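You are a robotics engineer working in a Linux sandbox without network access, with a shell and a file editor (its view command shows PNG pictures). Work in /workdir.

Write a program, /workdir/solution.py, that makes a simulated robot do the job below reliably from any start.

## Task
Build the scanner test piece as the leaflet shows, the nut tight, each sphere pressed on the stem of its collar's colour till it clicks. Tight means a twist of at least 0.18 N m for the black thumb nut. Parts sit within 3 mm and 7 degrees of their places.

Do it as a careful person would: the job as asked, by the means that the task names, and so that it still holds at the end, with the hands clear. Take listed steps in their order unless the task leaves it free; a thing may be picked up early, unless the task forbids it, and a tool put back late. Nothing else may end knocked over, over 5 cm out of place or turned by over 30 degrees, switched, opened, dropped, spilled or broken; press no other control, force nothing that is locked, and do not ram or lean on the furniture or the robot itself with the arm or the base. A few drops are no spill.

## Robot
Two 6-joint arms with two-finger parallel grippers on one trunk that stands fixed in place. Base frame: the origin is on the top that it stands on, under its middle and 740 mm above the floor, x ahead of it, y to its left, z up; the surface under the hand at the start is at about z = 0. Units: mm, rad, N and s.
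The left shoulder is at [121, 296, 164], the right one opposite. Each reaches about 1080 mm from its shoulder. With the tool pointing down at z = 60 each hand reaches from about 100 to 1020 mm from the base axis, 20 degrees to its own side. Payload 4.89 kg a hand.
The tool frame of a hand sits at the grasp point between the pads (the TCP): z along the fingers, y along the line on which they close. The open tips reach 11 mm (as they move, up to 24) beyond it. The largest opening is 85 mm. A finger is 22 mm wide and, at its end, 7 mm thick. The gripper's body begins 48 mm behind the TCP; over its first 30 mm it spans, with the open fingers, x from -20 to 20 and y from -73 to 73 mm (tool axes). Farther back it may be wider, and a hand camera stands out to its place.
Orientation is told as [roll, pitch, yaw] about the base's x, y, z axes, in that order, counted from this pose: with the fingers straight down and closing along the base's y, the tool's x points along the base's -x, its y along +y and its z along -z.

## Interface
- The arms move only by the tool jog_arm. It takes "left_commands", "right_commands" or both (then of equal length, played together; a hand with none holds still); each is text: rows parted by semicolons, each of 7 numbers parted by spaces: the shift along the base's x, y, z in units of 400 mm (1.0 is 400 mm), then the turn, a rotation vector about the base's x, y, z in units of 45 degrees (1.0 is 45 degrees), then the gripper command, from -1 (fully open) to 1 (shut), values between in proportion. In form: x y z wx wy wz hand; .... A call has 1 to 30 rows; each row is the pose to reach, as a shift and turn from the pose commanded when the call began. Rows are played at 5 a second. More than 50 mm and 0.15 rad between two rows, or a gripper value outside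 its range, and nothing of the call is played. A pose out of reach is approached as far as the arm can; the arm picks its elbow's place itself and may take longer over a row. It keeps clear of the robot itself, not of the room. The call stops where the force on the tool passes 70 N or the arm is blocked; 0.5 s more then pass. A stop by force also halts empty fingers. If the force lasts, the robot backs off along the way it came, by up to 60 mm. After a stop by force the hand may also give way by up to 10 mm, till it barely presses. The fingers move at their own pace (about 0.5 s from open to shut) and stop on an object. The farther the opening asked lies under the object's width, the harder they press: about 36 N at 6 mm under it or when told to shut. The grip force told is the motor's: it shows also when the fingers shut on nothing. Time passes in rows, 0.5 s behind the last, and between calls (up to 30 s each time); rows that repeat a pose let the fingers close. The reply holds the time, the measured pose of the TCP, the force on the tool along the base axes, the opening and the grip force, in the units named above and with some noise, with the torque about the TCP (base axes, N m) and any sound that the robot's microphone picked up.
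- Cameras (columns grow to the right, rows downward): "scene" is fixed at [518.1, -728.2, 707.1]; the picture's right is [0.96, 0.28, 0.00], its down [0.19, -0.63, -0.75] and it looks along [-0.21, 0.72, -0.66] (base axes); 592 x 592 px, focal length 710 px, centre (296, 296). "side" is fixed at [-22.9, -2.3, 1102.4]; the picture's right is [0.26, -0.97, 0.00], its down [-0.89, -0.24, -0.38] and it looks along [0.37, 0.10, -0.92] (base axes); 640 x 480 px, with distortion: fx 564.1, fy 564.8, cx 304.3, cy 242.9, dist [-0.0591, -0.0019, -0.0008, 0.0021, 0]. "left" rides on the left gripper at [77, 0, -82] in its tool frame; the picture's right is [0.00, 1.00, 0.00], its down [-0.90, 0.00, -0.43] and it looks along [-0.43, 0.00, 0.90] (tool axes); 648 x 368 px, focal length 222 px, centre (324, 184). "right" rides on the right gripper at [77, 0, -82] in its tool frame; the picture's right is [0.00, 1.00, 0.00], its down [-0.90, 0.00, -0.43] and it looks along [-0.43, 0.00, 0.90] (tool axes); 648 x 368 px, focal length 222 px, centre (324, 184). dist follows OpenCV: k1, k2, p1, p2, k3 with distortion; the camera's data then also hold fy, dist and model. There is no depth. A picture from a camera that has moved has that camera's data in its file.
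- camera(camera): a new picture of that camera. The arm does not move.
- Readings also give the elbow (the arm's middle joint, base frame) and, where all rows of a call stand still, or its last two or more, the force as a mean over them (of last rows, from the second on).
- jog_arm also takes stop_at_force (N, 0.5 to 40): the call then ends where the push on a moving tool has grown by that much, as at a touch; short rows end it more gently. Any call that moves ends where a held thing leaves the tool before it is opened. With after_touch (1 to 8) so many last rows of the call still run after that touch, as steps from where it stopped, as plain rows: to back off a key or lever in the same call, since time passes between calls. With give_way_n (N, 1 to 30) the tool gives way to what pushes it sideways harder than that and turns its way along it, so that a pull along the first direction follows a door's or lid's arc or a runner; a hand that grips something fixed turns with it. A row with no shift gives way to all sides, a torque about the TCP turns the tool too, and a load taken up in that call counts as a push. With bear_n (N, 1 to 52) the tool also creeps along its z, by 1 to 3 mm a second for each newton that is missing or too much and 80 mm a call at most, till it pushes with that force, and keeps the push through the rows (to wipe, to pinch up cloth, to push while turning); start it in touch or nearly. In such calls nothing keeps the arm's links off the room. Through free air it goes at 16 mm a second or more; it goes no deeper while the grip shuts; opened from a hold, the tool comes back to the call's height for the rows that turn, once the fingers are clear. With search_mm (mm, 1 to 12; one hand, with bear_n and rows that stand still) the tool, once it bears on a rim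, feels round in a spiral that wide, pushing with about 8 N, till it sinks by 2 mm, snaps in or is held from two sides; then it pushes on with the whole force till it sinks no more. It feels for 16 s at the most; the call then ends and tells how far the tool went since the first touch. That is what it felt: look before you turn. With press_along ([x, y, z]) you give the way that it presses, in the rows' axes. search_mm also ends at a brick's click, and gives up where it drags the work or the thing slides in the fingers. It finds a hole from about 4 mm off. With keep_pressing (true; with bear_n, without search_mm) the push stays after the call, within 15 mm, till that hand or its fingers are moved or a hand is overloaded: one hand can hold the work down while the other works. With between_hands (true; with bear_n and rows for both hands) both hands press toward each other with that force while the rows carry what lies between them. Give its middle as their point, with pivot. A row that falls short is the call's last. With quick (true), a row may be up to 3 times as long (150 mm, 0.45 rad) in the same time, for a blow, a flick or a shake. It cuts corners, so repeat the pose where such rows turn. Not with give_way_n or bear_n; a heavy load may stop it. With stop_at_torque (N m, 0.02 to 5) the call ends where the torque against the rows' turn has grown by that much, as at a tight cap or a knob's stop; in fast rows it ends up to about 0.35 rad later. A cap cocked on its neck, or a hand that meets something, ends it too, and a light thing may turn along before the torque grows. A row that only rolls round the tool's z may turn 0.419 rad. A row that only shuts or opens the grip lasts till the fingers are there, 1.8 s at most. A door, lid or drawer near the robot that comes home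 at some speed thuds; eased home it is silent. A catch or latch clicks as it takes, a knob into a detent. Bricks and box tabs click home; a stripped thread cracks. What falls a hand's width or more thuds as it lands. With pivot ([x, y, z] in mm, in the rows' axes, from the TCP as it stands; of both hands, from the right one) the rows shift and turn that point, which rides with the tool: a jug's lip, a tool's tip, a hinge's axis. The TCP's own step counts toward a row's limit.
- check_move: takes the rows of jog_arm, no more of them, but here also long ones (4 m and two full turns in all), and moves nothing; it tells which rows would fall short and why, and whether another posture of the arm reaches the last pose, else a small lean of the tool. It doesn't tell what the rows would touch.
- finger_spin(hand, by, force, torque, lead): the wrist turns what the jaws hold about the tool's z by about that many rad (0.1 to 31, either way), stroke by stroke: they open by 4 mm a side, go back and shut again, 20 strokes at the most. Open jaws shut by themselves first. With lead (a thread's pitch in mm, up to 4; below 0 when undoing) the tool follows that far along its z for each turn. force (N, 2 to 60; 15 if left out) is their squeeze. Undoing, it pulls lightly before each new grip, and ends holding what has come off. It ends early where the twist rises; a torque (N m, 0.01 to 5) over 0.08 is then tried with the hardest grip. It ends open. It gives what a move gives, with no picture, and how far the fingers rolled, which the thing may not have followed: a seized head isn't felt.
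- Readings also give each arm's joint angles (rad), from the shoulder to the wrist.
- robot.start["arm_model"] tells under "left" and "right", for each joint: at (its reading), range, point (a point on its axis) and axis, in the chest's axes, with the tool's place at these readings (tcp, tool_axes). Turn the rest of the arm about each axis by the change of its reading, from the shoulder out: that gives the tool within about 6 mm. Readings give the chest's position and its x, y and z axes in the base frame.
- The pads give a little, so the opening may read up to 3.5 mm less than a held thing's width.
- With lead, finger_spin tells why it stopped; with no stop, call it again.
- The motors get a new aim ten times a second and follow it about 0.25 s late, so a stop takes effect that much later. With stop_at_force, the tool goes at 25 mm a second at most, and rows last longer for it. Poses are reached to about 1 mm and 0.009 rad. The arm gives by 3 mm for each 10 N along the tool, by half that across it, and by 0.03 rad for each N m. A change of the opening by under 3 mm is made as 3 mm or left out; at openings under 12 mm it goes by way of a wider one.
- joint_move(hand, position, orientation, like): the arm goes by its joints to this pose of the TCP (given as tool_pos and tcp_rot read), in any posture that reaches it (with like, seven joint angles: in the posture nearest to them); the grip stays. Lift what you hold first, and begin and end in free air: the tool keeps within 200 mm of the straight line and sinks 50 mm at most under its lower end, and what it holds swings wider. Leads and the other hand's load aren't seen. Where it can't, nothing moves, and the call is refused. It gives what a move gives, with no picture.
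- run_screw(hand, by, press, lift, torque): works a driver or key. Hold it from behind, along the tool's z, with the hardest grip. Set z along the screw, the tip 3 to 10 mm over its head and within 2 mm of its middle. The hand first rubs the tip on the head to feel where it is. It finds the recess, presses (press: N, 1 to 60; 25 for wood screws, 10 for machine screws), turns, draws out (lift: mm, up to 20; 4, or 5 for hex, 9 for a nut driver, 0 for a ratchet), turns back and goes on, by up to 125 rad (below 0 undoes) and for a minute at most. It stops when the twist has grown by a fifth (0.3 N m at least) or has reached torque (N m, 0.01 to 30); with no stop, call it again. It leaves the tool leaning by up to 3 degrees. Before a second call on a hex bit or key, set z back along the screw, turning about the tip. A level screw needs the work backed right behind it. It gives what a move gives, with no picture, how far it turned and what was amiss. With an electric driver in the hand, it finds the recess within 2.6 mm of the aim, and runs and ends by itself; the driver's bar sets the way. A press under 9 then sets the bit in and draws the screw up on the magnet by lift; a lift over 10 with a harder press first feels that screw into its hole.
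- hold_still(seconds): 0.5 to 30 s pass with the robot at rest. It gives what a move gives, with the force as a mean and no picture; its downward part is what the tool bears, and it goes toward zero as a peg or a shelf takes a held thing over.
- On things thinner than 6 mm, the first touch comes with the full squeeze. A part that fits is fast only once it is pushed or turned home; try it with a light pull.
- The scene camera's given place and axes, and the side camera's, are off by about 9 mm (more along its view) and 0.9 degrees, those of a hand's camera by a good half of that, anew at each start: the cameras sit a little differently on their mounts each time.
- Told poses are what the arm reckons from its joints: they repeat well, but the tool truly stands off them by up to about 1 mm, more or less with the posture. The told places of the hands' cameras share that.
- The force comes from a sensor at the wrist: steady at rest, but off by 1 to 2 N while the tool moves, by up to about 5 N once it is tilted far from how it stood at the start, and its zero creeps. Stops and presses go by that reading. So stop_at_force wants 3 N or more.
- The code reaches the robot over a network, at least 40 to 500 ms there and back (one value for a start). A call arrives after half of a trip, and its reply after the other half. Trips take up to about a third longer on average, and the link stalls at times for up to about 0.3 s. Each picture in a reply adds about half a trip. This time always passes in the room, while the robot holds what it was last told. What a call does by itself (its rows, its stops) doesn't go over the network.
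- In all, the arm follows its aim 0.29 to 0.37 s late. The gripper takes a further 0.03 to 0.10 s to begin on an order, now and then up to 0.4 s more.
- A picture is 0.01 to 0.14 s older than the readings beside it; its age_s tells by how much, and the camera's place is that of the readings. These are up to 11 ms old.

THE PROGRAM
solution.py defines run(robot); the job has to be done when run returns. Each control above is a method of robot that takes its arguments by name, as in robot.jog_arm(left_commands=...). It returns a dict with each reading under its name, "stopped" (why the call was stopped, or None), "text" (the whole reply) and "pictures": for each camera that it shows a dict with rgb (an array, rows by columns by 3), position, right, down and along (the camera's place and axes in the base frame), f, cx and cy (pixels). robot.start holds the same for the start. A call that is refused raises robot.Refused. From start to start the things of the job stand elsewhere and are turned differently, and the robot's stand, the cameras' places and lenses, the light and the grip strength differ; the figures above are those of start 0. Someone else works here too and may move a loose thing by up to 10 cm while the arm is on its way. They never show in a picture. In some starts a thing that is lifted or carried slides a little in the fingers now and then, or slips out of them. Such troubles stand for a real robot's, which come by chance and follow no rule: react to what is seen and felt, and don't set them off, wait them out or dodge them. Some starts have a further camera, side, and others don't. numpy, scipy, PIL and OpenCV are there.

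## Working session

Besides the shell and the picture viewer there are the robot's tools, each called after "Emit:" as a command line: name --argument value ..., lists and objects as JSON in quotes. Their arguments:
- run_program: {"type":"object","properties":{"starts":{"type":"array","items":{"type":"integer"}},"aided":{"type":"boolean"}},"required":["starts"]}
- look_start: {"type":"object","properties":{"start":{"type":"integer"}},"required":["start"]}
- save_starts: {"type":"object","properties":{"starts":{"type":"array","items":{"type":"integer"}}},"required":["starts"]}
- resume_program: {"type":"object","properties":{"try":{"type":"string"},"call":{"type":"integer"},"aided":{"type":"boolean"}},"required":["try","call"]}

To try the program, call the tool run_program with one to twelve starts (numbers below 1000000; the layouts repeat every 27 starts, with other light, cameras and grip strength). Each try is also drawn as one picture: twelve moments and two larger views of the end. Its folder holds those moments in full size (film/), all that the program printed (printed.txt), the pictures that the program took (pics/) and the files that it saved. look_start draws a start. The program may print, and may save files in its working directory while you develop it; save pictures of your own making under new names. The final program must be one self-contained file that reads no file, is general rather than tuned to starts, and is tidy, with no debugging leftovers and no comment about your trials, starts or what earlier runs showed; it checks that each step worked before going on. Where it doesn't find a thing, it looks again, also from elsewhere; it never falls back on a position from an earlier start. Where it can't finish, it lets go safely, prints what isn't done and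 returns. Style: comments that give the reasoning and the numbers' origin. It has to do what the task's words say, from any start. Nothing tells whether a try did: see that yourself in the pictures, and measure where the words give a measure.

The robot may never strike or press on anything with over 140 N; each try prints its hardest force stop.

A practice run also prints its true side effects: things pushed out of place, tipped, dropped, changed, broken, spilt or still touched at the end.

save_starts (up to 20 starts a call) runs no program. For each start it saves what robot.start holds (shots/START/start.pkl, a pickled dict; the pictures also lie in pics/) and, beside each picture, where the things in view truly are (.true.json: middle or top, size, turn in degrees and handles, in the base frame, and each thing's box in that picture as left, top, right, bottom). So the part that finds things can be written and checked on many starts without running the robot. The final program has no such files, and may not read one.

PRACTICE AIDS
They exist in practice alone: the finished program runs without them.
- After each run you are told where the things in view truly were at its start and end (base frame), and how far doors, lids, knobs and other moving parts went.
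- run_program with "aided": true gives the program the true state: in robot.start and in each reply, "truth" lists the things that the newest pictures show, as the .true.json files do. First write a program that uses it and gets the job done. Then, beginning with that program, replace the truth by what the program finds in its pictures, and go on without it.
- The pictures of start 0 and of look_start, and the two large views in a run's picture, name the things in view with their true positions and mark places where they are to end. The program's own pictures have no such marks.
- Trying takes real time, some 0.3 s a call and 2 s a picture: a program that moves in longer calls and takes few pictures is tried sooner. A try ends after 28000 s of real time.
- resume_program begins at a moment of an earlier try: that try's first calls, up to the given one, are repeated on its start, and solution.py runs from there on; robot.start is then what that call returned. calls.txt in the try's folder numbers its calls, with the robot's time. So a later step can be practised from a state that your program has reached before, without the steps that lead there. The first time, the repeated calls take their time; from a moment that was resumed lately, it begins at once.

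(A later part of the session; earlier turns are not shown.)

```bash
cd /workdir && cat src/40_vision.py
```

```text
# ---------------------------------------------------------------- pictures

# The hand camera in the tool frame: the picture's right, down and line of sight.
CAMERA = frame(np.c_[Y, (-0.9026, 0, -0.4305), (-0.4305, 0, 0.9026)], (77, 0, -82))
TABLE_GREEN = np.array([0.748, 1.0, 0.929])   # the table's colour under white light
HUES = {RED: (-20, 12), ORANGE: (12, 35), YELLOW: (35, 70), GREEN: (105, 160), BLUE: (195, 245)}
# The mix of red, green and blue that sets each colour off from grey and from the table.
TINTS = {RED: (1, -0.5, -0.5), ORANGE: (1, -0.2, -0.8), YELLOW: (0.6, 0.4, -1), GREEN: (-0.2, 1, -0.8),
         BLUE: (-0.2, -0.8, 1), DARK: (-0.2, -0.4, -0.3)}


def sample(image, pixels, nearest=False, outside=0):
    """The image at pixel places of any shape."""
    flat = np.reshape(pixels, (-1, 2)).astype(np.float32)
    rows = np.resize(flat, (len(flat) // 1024 + 1, 1024, 2))   # remap wants under 32767 a side
    values = cv2.remap(image, rows, None, cv2.INTER_NEAREST if nearest else cv2.INTER_LINEAR,
                       borderValue=outside)
    return values.reshape(rows.size // 2, -1)[:len(flat)].reshape(np.shape(pixels)[:-1] + image.shape[2:])


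def flat_grid(xs, ys, z):
    return np.stack(np.broadcast_arrays(np.asarray(xs, float)[None], np.asarray(ys, float)[:, None], z), -1)


class View:
    """A hand camera's picture, balanced to white, with a colour label for each pixel."""

    def __init__(self, arm, picture, rods):
        self.arm, self.gap, self.rods, self.rgb = arm, arm.gap, rods, picture['rgb']
        # The camera is placed from the tool's reading, so that the error of this
        # reading drops out of a short move to what the picture shows.
        self.tool = arm.tool.copy()
        self.told = self.tool @ CAMERA
        self.focal, self.centre = picture['f'], np.array([picture['cx'], picture['cy']]) - 0.5
        self.develop()

    def develop(self):
        """Applies what is known so far of the camera's mount and colour cast."""
        self.pose = self.told @ self.arm.mount
        self.place, self.world = self.pose[:3, 3], inverse(self.pose)
        self.image = cv2.GaussianBlur((self.rgb / self.arm.cast).astype(np.float32), (0, 0), 0.6)
        hue, saturation, value = cv2.split(cv2.cvtColor(self.image, cv2.COLOR_RGB2HSV))
        self.labels = np.where((saturation < 0.13) & (value > 95), LIGHT, OTHER).astype(np.uint8)
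        self.labels[(value < 95) & (saturation * value < 22)] = DARK
        self.labels[(abs(hue - 165) < 25) & (abs(saturation - 0.3) < 0.15) & (value > 50)] = TABLE
        for label, (low, high) in HUES.items():
            self.labels[((hue - low) % 360 < high - low) & (saturation > 0.48) & (saturation * value > 20)] = label
        self.slopes = [cv2.Sobel(self.image, -1, dx, 1 - dx, scale=1 / 8) for dx in (1, 0)]
        # How far the camera sees at each pixel before the robot itself is in the way.
        centres, radii = rod_balls(self.rods)
        hand = hand_balls(self.gap)
        hand = hand[(hand[:, 2] > -95) & (hand[:, 0] < 30)]   # the rest is beside the lens
        centres = np.vstack([centres[0], apply(self.tool, hand[:, :3])])
        radii = np.r_[radii + 18, hand[:, 3] + 1]   # the arms' feet flare out
        ranges, shell = length(centres - self.place), Ball(1.08, 0).skin()   # a hull as large as the unit ball
        self.sight = np.full(self.labels.shape, 1e4, np.float32)
        for k in np.argsort(-ranges):
            self.paint(self.sight, centres[k] + radii[k] * shell, ranges[k])

    def project(self, points):
        local = apply(self.world, points)
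        ahead = local[..., 2:]
        return np.where(ahead > 5, self.focal * local[..., :2] / np.maximum(ahead, 5) + self.centre, -9999.0)

    def paint(self, image, points, value):
        """Fills the convex hull of the points."""
        pixels = self.project(points)
        pixels = pixels[pixels[:, 0] > -9999]
        if len(pixels) > 2:
            cv2.fillConvexPoly(image, cv2.convexHull(np.rint(pixels).astype(np.int32)), value)

    def without(self, things, grow=2.0):
        """The labels with the robot and these things blanked out."""
        labels = np.where(self.sight < 1e4, HIDDEN, self.labels).astype(np.uint8)
        for thing in things:
            for piece in thing.pieces:
                skin = piece.skin()
                self.paint(labels, apply(thing.pose, skin + grow * np.sign(np.round(skin - piece.middle, 3))), HIDDEN)
        return labels

    def label_at(self, points, labels=None):
        pixels = self.project(points)
        found = sample(self.labels if labels is None else labels, pixels, True, HIDDEN)
        return np.where(length(points - self.place) > sample(self.sight, pixels, True), HIDDEN, found)


def colour_cast(views):
    """The camera's tint, from the table, which fills much of these pictures."""
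    rgb = np.vstack([view.rgb[::4, ::4].reshape(-1, 3) for view in views]) + 1.0
    ratios = rgb / rgb[:, 1:2]
    table = (rgb[:, 1] > 90) & (abs(ratios - TABLE_GREEN).max(1) < 0.12)
    if table.mean() < 0.05:
        raise Trouble('the table was not seen')
    return np.median(ratios[table], 0) / TABLE_GREEN


# ----------------------------------------------------- the room and the base

CELL = 2.5   # of the plan views, mm
PLAN_X, PLAN_Y = np.arange(0, 900, CELL), np.arange(-750, 950, CELL)


def plan_view(views, z):
    """For each label, the share of the views that show it at each cell of a level plane."""
    seen = np.array([view.label_at(flat_grid(PLAN_X, PLAN_Y, z)) for view in views])
    count = np.sum(seen != HIDDEN, 0)
    return [(np.sum(seen == label, 0) / np.maximum(count, 1)).astype(np.float32) for label in range(HIDDEN)]


def best_rectangle(inside, outside, half, yaws, where, rim=10):
    """The pose at which a rectangle holds most of one map, and a rim round it most of another."""
    best = (-np.inf, None)
    size = [int(round(h / CELL)) * 2 + 1 for h in half]
    for yaw in yaws:
        # Turn the maps, so that the rectangle is upright and its sums are box filters.
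        pose = level(*np.mean(where, 1), 0, yaw)
        reach = np.arange(-(r := length(np.ptp(where, axis=1)) / 2 + max(half) + rim), r, CELL)
        grid = apply(pose, flat_grid(reach, reach, 0))
        cells = (grid[..., :2] - (PLAN_X[0], PLAN_Y[0])) / CELL

        def band(values, wide, narrow):
            boxes = [(size[0] + 2 * n, size[1] + 2 * n) for n in (wide, narrow)]
            sums = [cv2.boxFilter(values, -1, box, normalize=False) for box in boxes]
            return (sums[0] - sums[1]) / float(np.prod(boxes[0]) - np.prod(boxes[1]))

        cells_wide = int(rim / CELL)
        inner = sample(inside, cells)
        score = (band(inner, 0, -cells_wide) + band(sample(outside, cells), cells_wide, 0)
                 + cv2.blur(inner, size) / 2)
        score[np.any((grid[..., :2] < np.min(where, 1)) | (grid[..., :2] > np.max(where, 1)), -1)] = -np.inf
        at = np.unravel_index(np.argmax(score), score.shape)
        if score[at] > best[0]:
            best = (score[at], level(*grid[at], yaw))
    return best


def dots_seen(view, base_pose, radius, labels=None):
    """The white dots found within so many mm of where the base's pose puts them, as (numbers, pixels)."""
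    step, half = 0.5, 7.0
    near, far = np.arange(-half, half + 0.1, step), np.arange(-half - radius, half + radius + 0.1, step)
    disc = np.clip(0.5 + (3 - length(flat_grid(near, near, 0))) / 1.2, 0, 1).astype(np.float32)
    numbers, pixels = [], []
    for number, dot in enumerate(DOTS):
        patch = sample(view.image, view.project(apply(base_pose, dot + flat_grid(far, far, 0)))).min(2)
        match = cv2.matchTemplate(patch, disc, cv2.TM_CCOEFF_NORMED)
        row, column = np.unravel_index(np.argmax(match[1:-1, 1:-1]), np.subtract(match.shape, 2)) + np.array([1, 1])
        # The peak's place between the cells, from a parabola through its neighbours.
        peak = [at + (a - c) / (2 * min(a - 2 * b + c, -1e-6)) for at, (a, b, c) in
                ((column, match[row, column - 1:column + 2]), (row, match[row - 1:row + 2, column]))]
        point = apply(base_pose, dot + (*(step * np.array(peak) - radius), 0))
        if (match[row, column] > 0.85 and np.ptp(patch[row:row + len(near), column:column + len(near)]) > 40
                and np.all(view.label_at(point + 4 * around(4), labels) != HIDDEN)):
            numbers.append(number)
            pixels.append(view.project(point))
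    return np.array(numbers, int), np.reshape(pixels, (-1, 2))


def nudge(values):
    return frame(turn(values[3:]), values[:3])


def calibrate(views, base_pose):
    """Fits the base's pose and this hand's camera mount to the dots in its views; returns the pose."""
    arm = views[0].arm
    for radius in (16, 6, 2.5):
        seen = [dots_seen(view, base_pose, radius) for view in views]
        if sum(len(numbers) >= 3 for numbers, _ in seen) < 3:
            raise Trouble('too few of the dots on the base were seen')

        def misses(x):
            pose, rows = base_pose @ level(*x[6:8], 0, x[8]), [x[:6] / (10, 10, 10, 0.02, 0.02, 0.02) * 0.3]
            for view, (numbers, pixels) in zip(views, seen):
                local = apply(inverse(view.told @ nudge(x[:6])) @ pose, DOTS[numbers])
                rows.append((view.focal * local[:, :2] / local[:, 2:] + view.centre - pixels).ravel())
            return np.concatenate(rows)

        start = np.r_[arm.mount[:3, 3], turn_vector(arm.mount[:3, :3]), 0, 0, 0]
        x = least_squares(misses, start, loss='soft_l1', f_scale=0.3, x_scale='jac').x
        arm.mount = nudge(x[:6])
        note('calibrate', arm.hand, x, np.std(misses(x)[6:]), len(misses(x)) // 2 - 3)  #dev
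        base_pose = base_pose @ level(*x[6:8], 0, x[8])
        for view in views:
            view.develop()
    return base_pose


def base_in(view, base_pose, things):
    """The base's pose as this one picture has it, and so free of the arm's error in this posture."""
    numbers, pixels = dots_seen(view, base_pose, 5, view.without(things))
    if len(numbers) < 2:
        return None

    def misses(x):
        seen = view.project(apply(base_pose @ nudge(x), DOTS[numbers]))
        return np.r_[(seen - pixels).ravel(), 0.25 * x / (1.5, 1.5, 0.6, 0.002, 0.002, 0.01)]

    result = least_squares(misses, np.zeros(6), loss='soft_l1', f_scale=0.4, x_scale='jac')
    note('base_in', numbers, result.x[:3], np.degrees(result.x[3:]), np.abs(result.fun[:-6]).max())  #dev
    return base_pose @ nudge(result.x) if np.median(np.abs(result.fun[:-6])) < 0.6 else None


def find_base(views):
    """The base's pose to a few mm: a dark slab, turned so that the rings have their colours."""
    shares = plan_view(views, BASE_TOP)
    _, pose = best_rectangle(shares[DARK], 1 - shares[DARK] - shares[OTHER], (130, 80), np.radians(range(0, 180, 3)),
                             ((100, 520), (-260, 260)))

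    def rings(pose):
        near = flat_grid(np.arange(-22, 23, 2), np.arange(-22, 23, 2), 0)
        return sum(sample(shares[colour], (apply(pose, near + (*at, 0))[..., :2] - (PLAN_X[0], PLAN_Y[0])) / CELL).sum()
                   for colour, at, _, _ in COLOURS.values())

    return max((pose, pose @ level(0, 0, 0, np.pi)), key=rings)


def find_walls(views):
    """x of the wall ahead and y of the one to the left: where the table ends."""
    table = cv2.erode((plan_view(views, 0.0)[TABLE] > 0.5).astype(np.uint8), np.ones((3, 3)))
    return np.array([cells[table.sum(axis) > 12][-1] + CELL for axis, cells in enumerate((PLAN_X, PLAN_Y))])


def find_leaflet(views, wall):
    """Its pose, from the straight edge along which it meets the table."""
    table = plan_view(views, 0.0)[TABLE]
    _, pose = best_rectangle(1 - table, table, (20, 210), np.radians(np.arange(-10, 10.1, 0.5)),
                             ((380, wall - 100), (-300, 300)))
    return pose @ shift(-20 * X) @ LEAFLET_LEAN


def find_board(board, views, side):
    shares = plan_view(views, BOARD_TOP)
    _, pose = best_rectangle(shares[LIGHT], shares[TABLE], (130, 115), np.radians(range(-30, 31, 2)),
                             ((150, 480), (side * 80, side * 520)))
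    return fit(board, pose, views, (20, 20, 0, 0, 0, 0.2), reaches=(6, 4, 2, 2))


# ------------------------------------------------- fitting shapes to edges

def in_sight(points, eye, distance, steps):
    """Which points the eye sees, past whatever the distance function stands for."""
    probes = points[:, None] + unit(eye - points)[:, None] * steps[:, None]
    return distance(probes.reshape(-1, 3), 1.0).reshape(len(points), len(steps)).min(1) > -0.3


class Edges:
    """The edges that a thing at a pose shows in a view: points, their normals in the picture, weights."""

    def __init__(self, thing, pose, view, others=()):
        eye, rows = apply(inverse(pose), view.place), []
        for piece in thing.pieces:
            points, ways, outline = piece.edges(eye)
            rows.append(np.c_[points, ways, np.where(outline, 1, 0.5)])
        rows = np.vstack(rows)
        if len(thing.pieces) > 1:
            rows = rows[in_sight(rows[:, :3], eye, thing.local_distance, np.arange(0.9, 7, 0.5) ** 2)]
        line = along(apply(pose, thing.middle), view.place, 10)
        for other in others:
            if other is not thing and other.distance(line, 200).min() < thing.reach:
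                rows = rows[in_sight(apply(pose, rows[:, :3]), view.place, other.distance, np.arange(1, 220, 4))]
        self.view, self.points, self.weights = view, apply(pose, rows[:, :3]), rows[:, 6]
        ways = unit(view.project(self.points + 0.1 * rows[:, 3:6] @ pose[:3, :3].T) - view.project(self.points))
        self.normals = ways[:, ::-1] * (1, -1)
        # To either side of each edge, is the thing's own colour due?
        across = 1.6 * self.normals @ view.pose[:3, :2].T
        self.sides = np.stack([self.points + across, self.points - across])
        self.due = coloured(thing, eye, apply(inverse(pose), self.sides.reshape(-1, 3))).reshape(2, -1)
        # The black nut blends with the base when it lies there; then any edge counts, not only its colour's.
        self.blends = thing.colour == DARK and 4 < apply(pose, thing.middle)[2] - BASE_TOP < 18
        tint = TINTS.get(None if self.blends else thing.colour, (0, 0, 0))
        self.tints = np.outer(self.due[0] * 1.0 - self.due[1], tint).astype(np.float32)

    def contrast(self, pixels):
        """How sharply the picture changes across each edge, less its change along it.

        Where the thing's colour ends, only that colour counts, so that shadows do not mislead.
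        """
        right, down = (sample(slope, pixels) for slope in self.view.slopes)
        u, v = self.normals.T[..., None].astype(np.float32)
        across, lengthwise = right * u + down * v, right * v - down * u
        tinted = np.sum(across * self.tints, -1) - np.abs(np.sum(lengthwise * self.tints, -1))
        plain = (length(across) - length(lengthwise)) * (1.6 if self.blends else 1)   # edges are fainter in the dark
        return np.maximum(np.where(self.tints.any(1), 2 * tinted, plain), 0)


def coloured(thing, eye, points):
    """Whether the eye first meets a piece of the thing's own colour on its way to each point."""
    depth, own = np.full(len(points), np.inf), np.zeros(len(points), bool)
    if thing.colour in TINTS:
        probes = (points[:, None] + unit(points - eye)[:, None] * np.arange(-30, 31, 1.5)[:, None]).reshape(-1, 3)
        for piece in thing.pieces:
            if not isinstance(piece, Hole):
                inside = piece.distance(probes).reshape(len(points), 41) < 0
                first = np.where(inside.any(1), np.argmax(inside, 1), np.inf)
                own, depth = np.where(first < depth, piece.colour == thing.colour, own), np.minimum(first, depth)
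    return own


def sureness(strength):
    """From 0 to 1. Grain makes about 2 grey levels a pixel, a faint edge about 8."""
    return strength / (strength + 8)


def likeness(part, pose, views, others=(), offsets=np.zeros((1, 3))):
    """From 0 to 1, how well the pictures show the part at this pose, for each offset from it."""
    edge, edge_count, agreed, disputed = np.zeros((4, len(offsets)))
    for view in views:
        edges = Edges(part, pose, view, others)
        points = edges.points + offsets[:, None]
        seen = edges.weights * (view.label_at(points) != HIDDEN)
        edge += np.sum(seen * sureness(edges.contrast(view.project(points))), 1)
        edge_count += seen.sum(1)
        labels = view.label_at(edges.sides + offsets[:, None, None])
        agreed += np.sum(edges.due & (labels == part.colour), (1, 2))
        wrong = (edges.due != (labels == part.colour)) & (edges.due | (not edges.blends))
        disputed += np.sum(wrong & (labels != HIDDEN), (1, 2))
    colour = (agreed + 2) / (agreed + disputed / 2 + 4) if part.colour else 1
    return edge / (edge_count + 8) * colour


def fit(thing, pose, views, spread=(10, 10, 10, 0.5, 0.5, 0.5), anchor=None, others=(), reaches=(4, 3, 2, 1.2, 1)):
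    """Moves the pose till the thing's edges lie on edges in the pictures.

    spread: how far it is expected to be off, along and about the anchor's axes.
    reaches: how many mm each round looks to either side for an edge.
    """
    anchor = shift(apply(pose, thing.middle)) if anchor is None else anchor
    start, x, prior = pose, np.zeros(6), np.diag(1 / np.maximum(spread, 1e-5) ** 2)
    for reach in reaches:
        slopes, misses, weights = [np.zeros((0, 6))], [[]], [[]]
        for view in views:
            edges = Edges(thing, pose, view, others)
            points, normals, local = edges.points, edges.normals, apply(view.world, edges.points)
            scale = view.focal / max(length(apply(pose, thing.middle) - view.place), 50)   # pixels a mm
            window = max(reach * scale, 1.5) + 0.5
            offsets = along(-window, window, 0.5)
            profile = edges.contrast(view.project(points) + offsets[:, None, None] * normals).T
            left, middle, right = profile[:, :-2], profile[:, 1:-1], profile[:, 2:]
            peaks = (middle > left) & (middle >= right)
            merit = sureness(middle) * peaks * np.exp(-0.7 * (offsets[1:-1] / window) ** 2)
            at = np.arange(len(points)), np.argmax(merit, 1)
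            between = (left[at] - right[at]) / (2 * np.minimum(left[at] - 2 * middle[at] + right[at], -1e-6))
            miss = offsets[1:-1][at[1]] + np.clip(between, -0.5, 0.5) * (offsets[1] - offsets[0])
            depth = np.maximum(local[:, 2:], 5)
            # How many pixels each edge moves along its normal for each mm that its point moves.
            push = view.focal / depth * np.c_[normals, -np.sum(normals * local[:, :2], 1) / depth[:, 0]]
            push = push @ view.pose[:3, :3].T
            lever = points - anchor[:3, 3] - anchor[:3, :3] @ x[:3]
            slopes.append(np.c_[push @ anchor[:3, :3], np.cross(lever, push) @ anchor[:3, :3]] / scale)
            misses.append(miss / scale)
            weights.append(edges.weights * merit[at] ** 2 * (view.label_at(points) != HIDDEN) * scale ** 2)
        slopes, misses, weights = np.vstack(slopes), np.concatenate(misses), np.concatenate(weights)
        step = np.zeros(6)
        for tolerance in reach * np.array([1.0, 0.6, 0.4, 0.3]):
            # Neighbouring points share their errors, so each is trusted to a pixel only.
            trust = weights / (1 + ((misses - slopes @ step) / tolerance) ** 2) ** 2
            step = np.linalg.solve(slopes.T * trust @ slopes + prior, slopes.T * trust @ misses - prior @ x)
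        x = np.r_[x[:3] + step[:3], turn_vector(turn(step[3:]) @ turn(x[3:]))]
        pose = anchor @ nudge(x) @ inverse(anchor) @ start
    return pose


# ------------------------------------------------------------ finding parts

def resting_turns(part):
    """The ways the part may lie: flat, or propped on a board's edge, or on its side."""
    if part.kind == 'plate':
        return [turn(yaw * Z) for yaw in np.radians(np.arange(0, 90, 9))]
    tilts = {'nut': {20: 6, 43: 10, 90: 8, 180: 1}, 'cone': {18: 8, 110: 12}, 'stem': {90: 24},
             'sphere': {40: 8, 73: 14, 102: 12}}[part.kind]
    return [np.eye(3)] + [turn(np.radians(tilt) * axis) for tilt, count in tilts.items() for axis in around(count)]


def rested(part, pose):
    """The pose, raised where the pictures' error has sunk it into the table, a board or the base."""
    sunk = np.array([0, BOARD_TOP, BASE_TOP]) - apply(pose, part.skin)[:, 2].min()
    return shift(sunk[(sunk > 0) & (sunk < 2)].sum() * Z) @ pose


def way_up(part, pose, views, others):
    """The pose, or for a loose nut the one turned end for end if that is likelier."""
    if part.kind != 'nut' or pose[2, 3] > POST_TOP - 10:
        return pose

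    def merit(option):
        # The boss's edges are faint, so a true pose that shows it to the camera scores about a sixth less.
        shown = np.mean([max(unit(option[:3, 3] - view.place) @ option[:3, 2], 0) for view in views])
        return likeness(part, option, views, others)[0] * (1 + 0.17 * min(shown / 0.4, 1))

    turned = fit(part, pose @ frame(turn(np.pi * X), (NUT_BOSS + NUT_TOP) * Z), views, others=others)
    note('way up', merit(turned) / merit(pose))  #dev
    return max(pose, turned, key=merit)


def clues(part, views, base, known):
    """Spots where the part's colour, or a plate's hole, shows in several views; the best first."""
    spots = []
    known = [*known, make_fittings(base.pose)]   # a dropped part may lie on the base
    for z in {'stem': (40.0, 10.0), 'sphere': (14.0,)}.get(part.kind, (17.0,)):
        grid = flat_grid(PLAN_X[:300], PLAN_Y, 10.0)
        on_base = base.distance(grid.reshape(-1, 3), 1.0).reshape(grid.shape[:2]) < 0
        grid[..., 2] = z + on_base * (BASE_TOP - BOARD_TOP / 2)
        votes, count = np.zeros((2, *grid.shape[:2]), np.float32)
        for view in views:
            pixels = view.project(grid)
            labels = view.label_at(grid, view.without(known))
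            near = (length(grid - view.place) < 1.8 * view.place[2]) & (labels != HIDDEN)
            if part.kind == 'plate':
                # The hole is darker than every point of a ring on the plate's top.
                grey = cv2.GaussianBlur(sample(view.image, pixels).min(2) * near, (0, 0), 0.8)
                ring = np.zeros((11, 11), np.uint8)
                cv2.circle(ring, (5, 5), 5, 1)
                vote = np.clip((cv2.erode(grey, ring) - grey) / 60, 0, 1)
            else:
                marked = labels == part.colour
                if part.colour == DARK and np.any(marked & on_base):
                    # The base is as dark as the nut, but for the nut's bore and its shaded side.
                    grey = sample(view.image, pixels).mean(2)
                    shaded = on_base & (grey < 0.6 * np.median(grey[marked & on_base]))
                    marked &= shaded | (view.label_at(grid, view.without([base])) != HIDDEN)
                vote = cv2.blur(marked.astype(np.float32), (7, 7))
            votes += vote * near
            count += near
        votes = cv2.GaussianBlur(votes / (count + 1), (0, 0), 1.2)
        peaks = (votes == cv2.dilate(votes, np.ones((13, 13)))) & (votes > 0.004)
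        spots += zip(votes[peaks], grid[peaks])
    return [spot for _, spot in sorted(spots, key=lambda pair: -pair[0])]


def strays(views, things, walls):
    """Spots on the table where something as light and as small as a ball lies that is none of these things."""
    grid = flat_grid(PLAN_X, PLAN_Y, 15.0)
    seen = np.array([view.label_at(grid, view.without(things, 5)) for view in views])
    light = (np.sum(seen == LIGHT, 0) > np.sum(seen == TABLE, 0) + 1) & np.all(grid[..., :2] < walls - 22, -1)
    solid = cv2.morphologyEx(light.astype(np.uint8), cv2.MORPH_OPEN, np.ones((6, 6)))
    _, _, stats, middles = cv2.connectedComponentsWithStats(solid)
    return [grid[row, column] for column, row in middles[stats[:, cv2.CC_STAT_AREA] < (60 / CELL) ** 2].astype(int)]


def best_views(views, spot, count=4):
    showing = [view for view in views if np.mean(view.label_at(spot + 12 * around(6)) != HIDDEN) > 0.6]
    return sorted(showing, key=lambda view: length(view.place - spot))[:count]


def possible(part, pose, base, others):
    """A corner of the base, or a shadow on it, can pass for the nut; but that is not sunk into anything."""
    built = [base, *(thing for thing in others if thing is not part and getattr(thing, 'seated', False))]
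    return part.kind != 'nut' or all(thing.distance(apply(pose, part.skin)).min() > -3 for thing in built)


def match(part, spot, views, base, others):
    """The part's best pose near a spot, and its likeness."""
    views = best_views(views, spot)
    span = np.arange(-15, 15.1, 2.5) if part.kind in ('sphere', 'nut') else np.arange(-8, 8.1, 2)
    floors = [(0.0, BOARD_TOP)] + [(BASE_TOP,)] * int(base.distance(spot[None] * (1, 1, 0))[0] < 12)
    guesses = []
    for rotation, heights in itertools.product(resting_turns(part), floors):
        offsets = np.vstack([flat_grid(span, span, height - heights[0]).reshape(-1, 3) for height in heights])
        height = heights[0] - (part.skin @ rotation[2]).min()
        pose = frame(rotation, (*(spot - rotation @ part.marked.middle)[:2], height))
        scores = likeness(part, pose, views, offsets=offsets)
        guesses.append((scores.max(), shift(offsets[np.argmax(scores)]) @ pose))
    poses = [fit(part, pose, views, others=others) for _, pose in sorted(guesses, key=lambda pair: -pair[0])[:3]]
    scores = [possible(part, pose, base, others) * likeness(part, pose, views, others)[0] for pose in poses]
    return max(scores), poses[np.argmax(scores)]
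```

```bash
cd /workdir && cat src/50_plan.py src/15_kit.py
```

```text
# ------------------------------------------------------------------- grips

APPROACH = 45.0      # the fingers come and go along their own line from this far
LIFT = 35.0          # clears a stem's holder, and what else is low
HOVER = 16.0         # a held part is measured this far over what takes it, as it may have slid
LEAST_ROOM = 0.8     # for the fingertips; a light touch of the table does no harm
OPEN_MIDDLE = np.array([360.0, 0.0, 0.0])   # about here both hands can lean every way


def overturned(pose):
    """Whether a part lies on its head. With a hand that leans 45 degrees either way, righting it takes two holds."""
    return tilt_of(pose) > np.radians(150)


def holds(part, pitches):
    """Ways to hold a part, as its poses in the tool frame, and what each one risks.

    The fingers always close across the part's axis, so that they square it up.
    They may be pitched about that line, and touch it with any spot of the pads.
    """
    poses, risks = [], []
    for pitch, across, depth in itertools.product(np.radians(pitches), (0, -3, 3, -5, 5, -7, 7),
                                                  (3.5, 5, 6.5, 8, 10, 14)):
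        point = NUT_BOSS * Z if part.kind == 'nut' and abs(pitch) > 2 else part.grip_point   # the near face
        held = frame(turn(pitch * Y) @ DOWN, (across, 0, tip_reach(part.width) - depth)) @ shift(-point)
        margin = min(depth, PAD_WIDTH / 2 - abs(across))   # from the pad's nearest edge
        risk = 14 / margin + 0.03 * abs(across) + abs(pitch) * (0.3 if part.kind == 'sphere' else 3)
        if part.kind == 'sphere':
            # Seen from too nearly above, the ball hides its collar.
            risk += 6 * max(1.1 - angle(apply(inverse(held), CAMERA[:3, 3]) - part.grip_point, Z), 0)
        poses.append(held)
        risks.append(risk)
    return np.array(poses), np.array(risks)


def spun(part, pose):
    """The turns of the part about its own axis that look the same as this pose."""
    count = 4 if part.kind == 'plate' else 24
    return pose @ frame(turn(np.arange(count)[:, None] * 2 * np.pi / count * Z))


def shunning(part, tools):
    """A cost for tool poses much like those that did not work with the part."""
    corners = np.vstack(pad_corners(part.width))
    return sum(3 * (length(carried(tools, corners) - apply(tool, corners)).max(1) < 12) for tool in part.shunned)


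class Stances:
    """Where a hand may stand to hold a part: for each hold, at each of the part's poses."""

    def __init__(self, room, arm, part, poses, held, rise):
        self.room, self.arm, self.part, self.rise = room, arm, part, rise
        self.tools = poses @ inverse(np.reshape(held, (-1, 1, 4, 4)))
        # A first cost, from what is quick to tell: reach, lean and the room for the pads.
        tools, corners = self.tools.reshape(-1, 4, 4), np.vstack(pad_corners(part.width))
        pads = room.ball_clearance(carried(tools, corners), np.zeros(len(corners)), (part,))
        self.joints = joints_for(arm.hand, tools)
        cost = (0.2 * length((self.joints - arm.joints) * JOINT_WEIGHT)
                + 1.2 * angle(tools[:, :3, 2], -Z) ** 2 + 0.5 * np.maximum(4 - pads, 0) + shunning(part, tools))
        self.cost = np.where(np.isnan(cost) | (pads < LEAST_ROOM), np.inf, cost).reshape(-1, len(poses))

    def best(self, hold=0, least=LEAST_ROOM):
        """The cost, the tool's pose and the opening with which the whole arm has most room."""
        good = np.isfinite(self.cost[hold])
        tools, cost, width = self.tools[hold, good], self.cost[hold, good], self.part.width
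        result = np.inf, None, None

        def room_at(poses, gap):
            return self.room.clearance(self.arm, joints_for(self.arm.hand, poses), gap, (self.part,))

        for rise in (0, self.rise, self.rise / 2):
            good = room_at(shift(rise * Z) @ tools, width) > least
            tools, cost = tools[good], cost[good]
        if not len(tools):
            return result
        # The robot's limits for nearing itself are known to a few mm only.
        cost = cost + 0.3 * np.maximum(6 - self.room.body_slack(self.arm, joints_for(self.arm.hand, tools), width), 0)
        # The camera should see the part, both from there and from where the hand comes in.
        sight = np.vstack([along(15 * Z, CAMERA[:3, 3] - back * Z, 6)[4:] for back in (0, APPROACH)])
        unhindered = self.room.ball_clearance(carried(tools, sight), np.zeros(len(sight)), (self.part,))
        cost = cost + 0.2 * np.maximum(8 - unhindered, 0)
        for opening, extra in ((width + 14, 0), (width + 7, 1.5)):
            if result[0] > cost.min() + extra:
                way = np.min([room_at(tools @ shift(-back * Z), opening) for back in (0, APPROACH / 2, APPROACH)], 0)
                # Raised off the support, what is left is the room to the neighbours.
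                aside = self.room.hand_clearance(shift(6 * Z) @ tools, opening, (self.part,))
                total = np.where(way > least, cost + extra + 0.7 * np.maximum(6.5 - aside, 0), np.inf)
                if total.min() < result[0]:
                    result = total.min(), tools[np.argmin(total)], opening
        return result


def choose_hold(room, arm, part, goal):
    """The best way to take a part that also lets the hand set it at the goal, if there is one.

    Returns the cost, the part's pose in the tool frame, the tool's pose and the opening.
    """
    most = 180 if goal is None else 90
    held, risks = holds(part, (-135, 135) if overturned(part.pose) else range(-most, most + 1, 15))
    ends = [Stances(room, arm, part, spun(part, pose), held, rise) for pose, rise in
            ((part.pose, LIFT), (goal, part.entry + HOVER)) if pose is not None]
    bounds = risks + sum(end.cost.min(1) for end in ends)
    best = np.inf, None, None, None
    for hold in np.argsort(bounds):
        if bounds[hold] >= best[0] - 0.2:
            break
        cost, tool, opening = ends[0].best(hold)
        if np.isfinite(cost):
            cost += risks[hold] + sum(end.best(hold)[0] for end in ends[1:])
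            if cost < best[0]:
                best = cost, held[hold], tool, opening
    note('hold', part.name, arm.hand, goal is not None, best[0], best[1] is not None and describe(part, *best[1:]))  #dev
    return best


def free_spots(room, part):
    """Level spots on the table or a board with room for the part, the handiest first."""
    spots = np.vstack([flat_grid(np.arange(220, 480, 20), np.arange(-520, 521, 20), floor).reshape(-1, 3)
                       for floor in (0.0, BOARD_TOP)])
    disc = np.vstack([share * (part.reach + 8) * around(12) for share in (0, 0.5, 1)])

    def distances(offsets):
        return room.distance((spots[:, None] + offsets).reshape(-1, 3), (part,), 60.0).reshape(len(spots), -1)

    flat = (distances(disc - Z).max(1) < 0) & (distances(disc + 2 * Z).min(1) > 1.5)
    headroom = distances(disc + 25 * Z).min(1) + distances(2 * disc + 60 * Z).min(1)
    cost = length((spots - OPEN_MIDDLE) / (60, 200, 100)) - headroom / 10
    return spots[flat][np.argsort(cost[flat])]


def resting_places(room, arm):
    """Tool poses and openings for putting the held part down in the open: as it lay, or on its side if overturned."""
    (part, held), rotation = arm.load, arm.taken_at[:3, :3]
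    if overturned(arm.taken_at @ held):
        rotation = min(turn(np.radians([-45 * Y, 45 * Y])) @ DOWN, key=lambda lean: tilt_of(lean @ held[:3, :3]))
    lowest = min((points @ rotation[2]).min() for points in
                 (apply(held, part.skin), np.vstack(pad_corners(part.width)) + 2 * Z))
    turns = turn(np.arange(12)[:, None] * np.pi / 6 * Z) @ rotation
    for spot in free_spots(room, part)[:40]:
        poses = frame(turns, spot - lowest * Z - turns @ apply(held, part.middle) * (1, 1, 0)) @ held
        stances = [Stances(room, arm, part, pose[None], held, LIFT).best() for pose in poses]
        for _, tool, opening in sorted(stances, key=lambda stance: stance[0]):
            if tool is not None:
                yield tool, opening


def choose_push(room, arm, part):
    """How the shut fingertips can push a part into the open: the tool's pose behind it, and its move."""
    skin = apply(part.pose, part.skin)
    moves = around(24)[:, None] * np.arange(5, 71, 5)[:, None]
    ring = np.vstack([(part.reach + out) * around(16) + up * Z for out, up in ((6, 0), (20, 5), (35, 25))])

    def distances(points):
        return room.distance((moves[..., None, :] + points).reshape(-1, 3), (part,)).reshape(*moves.shape[:2], -1)

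    # The part slides along what it only grazes.
    graze = np.maximum.accumulate(np.maximum(-distances(skin[skin[:, 2] > skin[:, 2].min() + 2]).min(2), 0), 1)
    merit = (np.mean(distances(part.place + ring) > 1, 2) - length(moves) / 700 - graze / 30
             - length((part.place + moves - OPEN_MIDDLE) / (600, 2000, np.inf)))
    merit[(graze > 3.5) | (length(moves) < 20)] = -np.inf
    rotations = pointing(np.zeros(3), 0)[:, :3, :3]
    tips = np.vstack(pad_corners(0))
    best = np.inf, None, None
    for row, scores in zip(moves, merit):
        move, way = row[np.argmax(scores)], unit(row[0])
        if not np.isfinite(scores.max()):
            continue
        # The fingers reach 14 mm from their middle at the most.
        line = part.place - np.arange(90)[:, None] * way
        start = line[np.argmax(part.distance(line) > 17)]
        for height in (3, 6, 10):
            places = start * (1, 1, 0) - rotations[:, :, 2] * (1, 1, 0) * tip_reach(0)
            places[:, 2] = skin[:, 2].min() + height - (rotations[:, 2] @ tips.T).min(1)
            tools = frame(rotations, places)
            cost = (8 * (merit.max() - scores.max()) + 0.15 * height + 1.2 * angle(tools[:, :3, 2], -Z) ** 2
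                    + 0.2 * length((joints_for(arm.hand, tools) - arm.joints) * JOINT_WEIGHT) + shunning(part, tools))
            tools, cost = tools[cost < best[0]], cost[cost < best[0]]
            ends = shift(move + 8 * way) @ tools   # 8 mm is about the gap that the fingers close first
            good = np.ones(len(tools), bool)
            for poses, skip in ([(tools @ shift(-back * Z), ()) for back in (0, APPROACH / 2, APPROACH)]
                                + [(tools + share * (ends - tools), (part,)) for share in (0.25, 0.5, 0.75, 1)]
                                + [(ends @ shift(-APPROACH * Z), (part,))]):
                good[good] = room.clearance(arm, joints_for(arm.hand, poses[good]), 0, skip) > 2
            if good.any() and height < np.ptp(skin[:, 2]) - 4:
                best = cost[good].min(), tools[good][np.argmin(cost[good])], move + 8 * way
    note('push', part.name, arm.hand, best[0], best[2], best[1] is not None and best[1][:3, 2:].T)  #dev
    return best[1:]


def aligned(part, pose, seat):
    """The seat, turned about the part's axis so that the part at this pose has to turn least."""
    local = inverse(seat) @ pose
    yaw = yaw_of(swing(local[:3, 2], Z) @ local[:3, :3])
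    return seat @ level(0, 0, 0, np.round(yaw / (np.pi / 2)) * np.pi / 2 if part.kind == 'plate' else yaw)


def pointing(target, back):
    """Tool poses that point at a target from so far back, from above and aslant, at any roll."""
    leans = [np.eye(3)] + [turn(np.radians(tilt) * axis) for tilt in (22, 44) for axis in around(8)]
    rotations = np.array([lean @ turn(roll * np.pi / 6 * Z) @ DOWN for lean in leans for roll in range(12)])
    return frame(rotations, target - back * rotations[:, :, 2])


def lookouts(room, arm, target, back, earlier=(), axis=None, skip=()):
    """Poses from which the hand's camera sees the target, the best first.

    A good one is near, close to the arm's posture, off the earlier lines of
    sight, and side-on to the given axis.
    """
    poses = np.vstack([pointing(target, back + more) for more in (0, 60, 140)])
    joints, eyes = joints_for(arm.hand, poses), (poses @ CAMERA)[:, :3, 3]
    cost = (0.8 * length((joints - arm.joints) * JOINT_WEIGHT) + length(eyes - target) / 60
            + 2 * np.maximum(angle(eyes - target, Z) - 0.8, 0))
    for view in earlier:
        cost += 4 * np.maximum(0.8 - angle(eyes - target, view.place - target), 0)
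    if axis is not None:
        cost += 4 * (unit(eyes - target) @ axis) ** 2
    order = np.argsort(cost)[:np.isfinite(cost).sum()]
    for batch in np.array_split(order, len(order) // 16 + 1):
        for k in batch[room.clearance(arm, joints[batch], arm.gap, load=arm.load) > 15]:
            if room.distance(along(target, eyes[k], 6)[3:], (*skip, room.unseen)).min() > 4:
                yield poses[k]


# ----------------------------------------------------------------- the kit
# Sizes were measured in calibrated close-ups and by touch. Each part's frame
# has its origin in the middle of its underside, and z up as it is to be built.

OTHER, TABLE, LIGHT, DARK, RED, ORANGE, YELLOW, GREEN, BLUE, HIDDEN = range(10)

BASE_TOP, BOARD_TOP = 23.0, 8.0
DOTS = np.c_[[(-112, 4), (-70, -48), (-66, 62), (-20, 57), (10, 20), (22, 65), (66, 55), (70, -50),
              (108, -6)], np.full(9, BASE_TOP + 0.3)]
POST, PIN = (-35.0, 0.0), (48.0, 0.0)
POST_TOP, STUD_TOP, PIN_TOP, SOCKET_TOP = 53.0, 69.0, 34.0, 40.5
# For each colour: its socket on the base, the stem's length, the sphere's radius.
COLOURS = {'red': (RED, (105, -55), 54, 12.5), 'yellow': (YELLOW, (-105, -55), 72, 15.0),
           'green': (GREEN, (105, 55), 90, 17.5), 'blue': (BLUE, (-105, 55), 108, 20.0)}
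STEM_FOOT, STEM_PIN = 18.2, 7.3
NUT_BOSS, NUT_TOP = 4.5, 17.0
LEAFLET_LEAN = frame(turn(np.radians(30) * Y))


def make_base():
    pieces = [Block(130, 80, 0, BASE_TOP), Block(6, 6, BASE_TOP, POST_TOP, at=POST),
              Round(4, POST_TOP, STUD_TOP, at=POST), Round(6, BASE_TOP, PIN_TOP, at=PIN)]
    return Thing('base', pieces + [Round(10.5, BASE_TOP, SOCKET_TOP, at=at) for _, at, _, _ in COLOURS.values()])


def make_fittings(base_pose):
    """What is coloured on the base: the brass pin and the rings round the sockets."""
    rings = [Round(15, BASE_TOP, BASE_TOP + 6, at=at) for _, at, _, _ in COLOURS.values()]
    return Thing('fittings', make_base().pieces[1:] + rings, base_pose)


def make_board(with_holders):
    pieces = [Block(130, 115, 0, BOARD_TOP)]
    if with_holders:
        pieces += [Round(10, BOARD_TOP, 24, at=(85, y)) for y in (-81, -27, 27, 81)]
        pieces += [Round(14, BOARD_TOP, 11, at=(x, y)) for x in (-80, 5) for y in (-45, 45)]
    return Thing('board', pieces)


def make_leaflet(half_width=210):
    """The leaflet and its prop, as a slab that leans back from the middle of its front edge."""
    return Thing('leaflet', [Block(85, half_width, 0, 306, at=(85, 0))])


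class Part(Thing):
    """A loose part of the test piece.

    seat: its pose on the base; entry: how far above that it meets what takes it;
    width and grip_height: the highest place at which the pads can hold it.
    """

    def __init__(self, name, kind, pieces, colour, seat, entry, width, grip_height):
        super().__init__(name, pieces)
        self.kind, self.colour, self.seat, self.entry = kind, colour, level(*seat), entry
        self.width, self.grip_point = width, grip_height * Z
        self.marked = next((piece for piece in pieces if piece.colour == colour), pieces[0])
        self.seated = self.fast = False   # it was seen on its seat; it was felt tight, or heard to click
        self.last_seen = None
        self.shunned = []                 # tool poses that did not work with it

    @property
    def done(self):
        return self.seated and (self.fast or self.kind not in ('nut', 'sphere'))


def make_parts():
    """The parts in the leaflet's order; within a step the low ones first, to keep the hand clear."""
    parts = []
    for k, (size, width) in enumerate((('large', 56), ('medium', 44), ('small', 32))):
        z = BASE_TOP + 10 * k
        pieces = [Block(width / 2, width / 2, 0, 10), Hole(6.3, 10, square=True)]
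        parts.append(Part(f'{size} step plate', 'plate', pieces, None, (*POST, z), STUD_TOP - z, width, 10))
    pieces = [Round(13.8, NUT_BOSS, NUT_TOP, DARK), Round(7.5, 0, NUT_BOSS, DARK), Hole(4.2, NUT_TOP), Hole(4.2, 0, -1)]
    parts.append(Part('thumb nut', 'nut', pieces, DARK, (*POST, POST_TOP), STUD_TOP - POST_TOP, 28, NUT_TOP))
    parts.append(Part('cone', 'cone', [Round(20.2, 0, 14, ORANGE), Round(20.2, 14, 45, ORANGE, top_radius=4.5)],
                      ORANGE, (*PIN, BASE_TOP), PIN_TOP - BASE_TOP, 40, 13))
    for name, (colour, at, tall, _) in COLOURS.items():
        pieces = [Round(7.2, STEM_FOOT, tall - STEM_PIN, colour), Round(4.7, 0, STEM_FOOT),
                  Round(2.6, tall - STEM_PIN, tall - 0.5)]
        parts.append(Part(f'{name} stem', 'stem', pieces, colour, (*at, BASE_TOP),
                          SOCKET_TOP - BASE_TOP, 15, tall - 21))
    for name, (colour, at, tall, radius) in COLOURS.items():
        pieces = [Ball(radius, 7.7 + radius), Round(9, 0, 9.5, colour)]
        parts.append(Part(f'{name} sphere', 'sphere', pieces, colour, (*at, BASE_TOP + tall - STEM_PIN),
                          STEM_PIN, 2 * radius, 7.7 + radius))
    return parts
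```

```bash
cd /workdir && sed -n 272,300p src/60_job.py; ls runs | tail -30; cat dev/lib.py; cat dev/sum.py
```

```text
        """Takes the part that these close-ups show in a hand."""
        arm, held, tool, opening = self.plan_grasp(part)
        part.shunned.append(tool)   # should it come to another try, that is made otherwise
        self.room.go(arm, tool @ shift(-APPROACH * Z), opening)
        # The last picture counts most: it shares the arm's error with the grasp.
        view, grasp = self.snap(arm), inverse(part.pose) @ tool
        pose = fit(part, part.pose, views + [view], others=self.things, reaches=(2, 1.2, 1))
        pose = fit(part, pose, [view], (0.6, 0.6, 0.6, 0, 0, 0), others=self.things, reaches=(1.5, 1))
        score = likeness(part, pose, [view], self.things)[0]
        note('pregrasp', part.name, score, apply(pose, part.middle) - part.place, np.degrees(angle(pose[:3, 2], part.pose[:3, 2]))); keep('pregrasp', part, [view], pose)  #dev
        if score < FAINT * LIKE[part.kind]:
            raise Trouble(f'the {part.name} is no longer where it was')
        part.pose, tool = pose, pose @ grasp
        # Fingers that shut with a tip on top of something would wedge the hand against it.
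        if self.reach(arm, tool) and self.shows(self.snap(arm), part) > FAINT * min(LIKE[part.kind], score):
            arm.play([arm.tool if arm.force[2] > 3 else arm.aim] * 4, 0)
        note('shut', arm.gap, arm.tool[:3, 3] - tool[:3, 3], arm.force)  #dev
        if arm.opening or not arm.grips(part):
            self.let_go(arm, opening)
            raise Trouble(f'the fingers missed the {part.name}')
        # The fingers centre it between them, whatever the picture said.
        arm.load = part, shift((inverse(arm.tool) @ tool)[:3, 3] * (1, 0, 1)) @ held
        arm.taken_at, part.fast = tool, False
        if not self.reach(arm, shift(LIFT * Z) @ arm.aim, 12) and arm.grips(part):
            self.let_go(arm, opening)
            raise Trouble(f'the {part.name} is stuck')

    def shows(self, view, part):
        """The part's likeness where it is thought to be, give or take a mm."""
028_start123
028_start124
028_start125
028_start126
028_start127
028_start128
028_start129
028_start130
028_start131
028_start132
029_start111
029_start114
029_start123
029_start126
030_start119
030_start123
030_start126
030_start128
031_start133
031_start134
031_start135
031_start136
031_start137
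031_start138
031_start139
031_start140
031_start141
031_start142
031_start143
031_start144
import sys,glob,types,time
sys.path[:0]=['/workdir/dev']
from logs import *
from build import build
open('/tmp/sol_dev.py','w').write(build()); sys.path.insert(0,'/tmp')
import sol_dev as S
from sol_dev import *
np.set_printoptions(precision=2,suppress=True,linewidth=200)
class R0:
    def __init__(s,start): s.start=start
def views_of(run,limit=None):
    L=load(run); arms={h:Arm(R0(L[0][2]),h) for h in ('left','right')}; V=[]
    for name,kw,o in L:
        if name=='camera':
            a=arms[kw['camera']]; b=arms['left' if a.hand=='right' else 'right']
            V.append(View(a,o['pictures'][a.hand],links(a.hand,a.joints)[1][:5]+b.rods()+TRUNK))
            if len(V)==limit: break
        elif 'left_tool_pos' in o:
            for a in arms.values(): a.read(o)
    return arms,V
PAL=np.array([(128,128,128),(90,170,140),(255,255,255),(0,0,0),(255,0,0),(255,128,0),(255,255,0),(0,255,0),(0,0,255),(200,0,200)],np.uint8)
NAMES={'thumb nut':'black thumb nut','cone':'gauge cone',**{f'{c} sphere':f'{c} collar sphere' for c in COLOURS}}
def tname(p): return NAMES.get(p.name,p.name)
def prep(run,limit=12):
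    arms,V=views_of(run,limit)
    for a in arms.values(): a.cast=colour_cast([v for v in V[:12] if v.arm is a])
    for v in V: v.develop()
    base=make_base(); b=find_base(V[:12])
    for a in arms.values(): base.pose=calibrate([v for v in V[:12] if v.arm is a],b)
    for v in V[12:]: v.develop()
    return arms,V,base
def overlay(view,things,others=(),k=3,crop=None,poses=None):
    im=cv2.resize(view.rgb,None,fx=k,fy=k,interpolation=cv2.INTER_CUBIC); allp=[]
    for n,t in enumerate(things):
        pose=poses[n] if poses else t.pose
        if pose is None: continue
        P=view.project(Edges(t,pose,view,others).points); allp.append(P)
        for u,v in P:
            if u>-999: cv2.circle(im,(int(round((u+.5)*k*16-8)),int(round((v+.5)*k*16-8))),14,(255,0,255),-1,cv2.LINE_AA,4)
    if crop:
        c=(view.project(apply(poses[0] if poses else things[0].pose,things[0].middle))*k).astype(int); im=np.pad(im,((crop,crop),(crop,crop),(0,0)))
        c=np.clip(c,0,(648*k,368*k)); im=im[c[1]:c[1]+2*crop,c[0]:c[0]+2*crop]
    return im
class A0:
    def __init__(s,d): s.hand,s.mount,s.cast,s.gap,s.tool,s.load=d['hand'],d['mount'],d['cast'],d['gap'],d['tool'],None
def kept(run,tags=None,name=None):
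    """records with .views rebuilt, .part and .things at their poses"""
    L=load(run); out=[]
    with open(f'/workdir/runs/{run}/keep.pkl','rb') as f:
        while True:
            try: r=pickle.load(f)
            except EOFError: break
            if (tags and r['tag'] not in tags) or (name and name not in r['name']): continue
            V=[View(A0(d),L[d['call']][2]['pictures'][d['hand']],d['rods']) for d in r['views']]
            parts=make_parts(); th=[make_base(),make_leaflet(),make_board(False),make_board(True),*parts]
            for t,p in zip(th,r['things'].values()): t.pose=p
            part=next(p for p in parts if p.name==r['name']); part.pose=r['pose']
            out.append(types.SimpleNamespace(tag=r['tag'],n=r['n'],run=run,views=V,part=part,load=r['load'],base=th[0],things=[t for t in th if t.pose is not None]))
    return out
def label(im,text):
    im=np.ascontiguousarray(im); cv2.putText(im,text,(4,14),0,0.45,(255,255,0),1,cv2.LINE_AA); return im
"""sum.py <run prefix>: what is out of the ordinary in each trace"""
import sys,re,glob,numpy as np
for f in [f for a in sys.argv[1:] for f in sorted(glob.glob(f'/workdir/runs/{a}*/trace.txt'))]:
    print('==',f.split('/')[-2]); part=''; n=0
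    for l in open(f):
        l=l.rstrip(); show=False
        m=re.search(r'(inspect|pregrasp|in hand|set|hold) (\w+ step plate|thumb nut|cone|\w+ stem|\w+ sphere)',l)
        if m: part=m[2]
        v=[np.array(x.split(),float) for x in re.findall(r'\[([-\d. e]+)\]',l)]
        if re.search('TROUBLE|aside|search|push |shoved|heard: (?!snap)',l) or ('STOPPED' in l and 'twist' not in l): show=True
        elif ' in hand ' in l: show=np.abs(v[0]).max()>2 or np.abs(v[1]).max()>5
        elif ' inspect ' in l: show=np.linalg.norm(v[1])>4
        elif ' pregrasp ' in l: show=np.linalg.norm(v[0])>1.5
        elif ' lower 7' in l or ' lower 9' in l or ' press 18' in l or ' press 26' in l or ' press 36' in l: show=True; l+=' '+part
        elif ' hold ' in l: show=' False ' in l or 'inf' in l or float(l.split('True')[1].split()[0])>7
        elif ' set ' in l: show=bool(re.search(r' set \D+ 2 ',l))
        elif ' recognise ' in l: show=l.endswith('False')
        elif ' stem False' in l: show=True
        if 'no place to look' in l: show=False
        if show:
            n+=1
            if n<=14: print('  ',l[:170])
    if n>14: print('   ...',n-14,'more')
```

```bash
cd /workdir && grep -n -i -B12 -A12 "green stem cannot" runs/031_start138/printed.txt | cut -c1-260 | head -80
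```

```text
1:Once more: the green stem cannot be set in as it is held.
2-Once more: the blue sphere did not go on.
3-The test piece is built.
```

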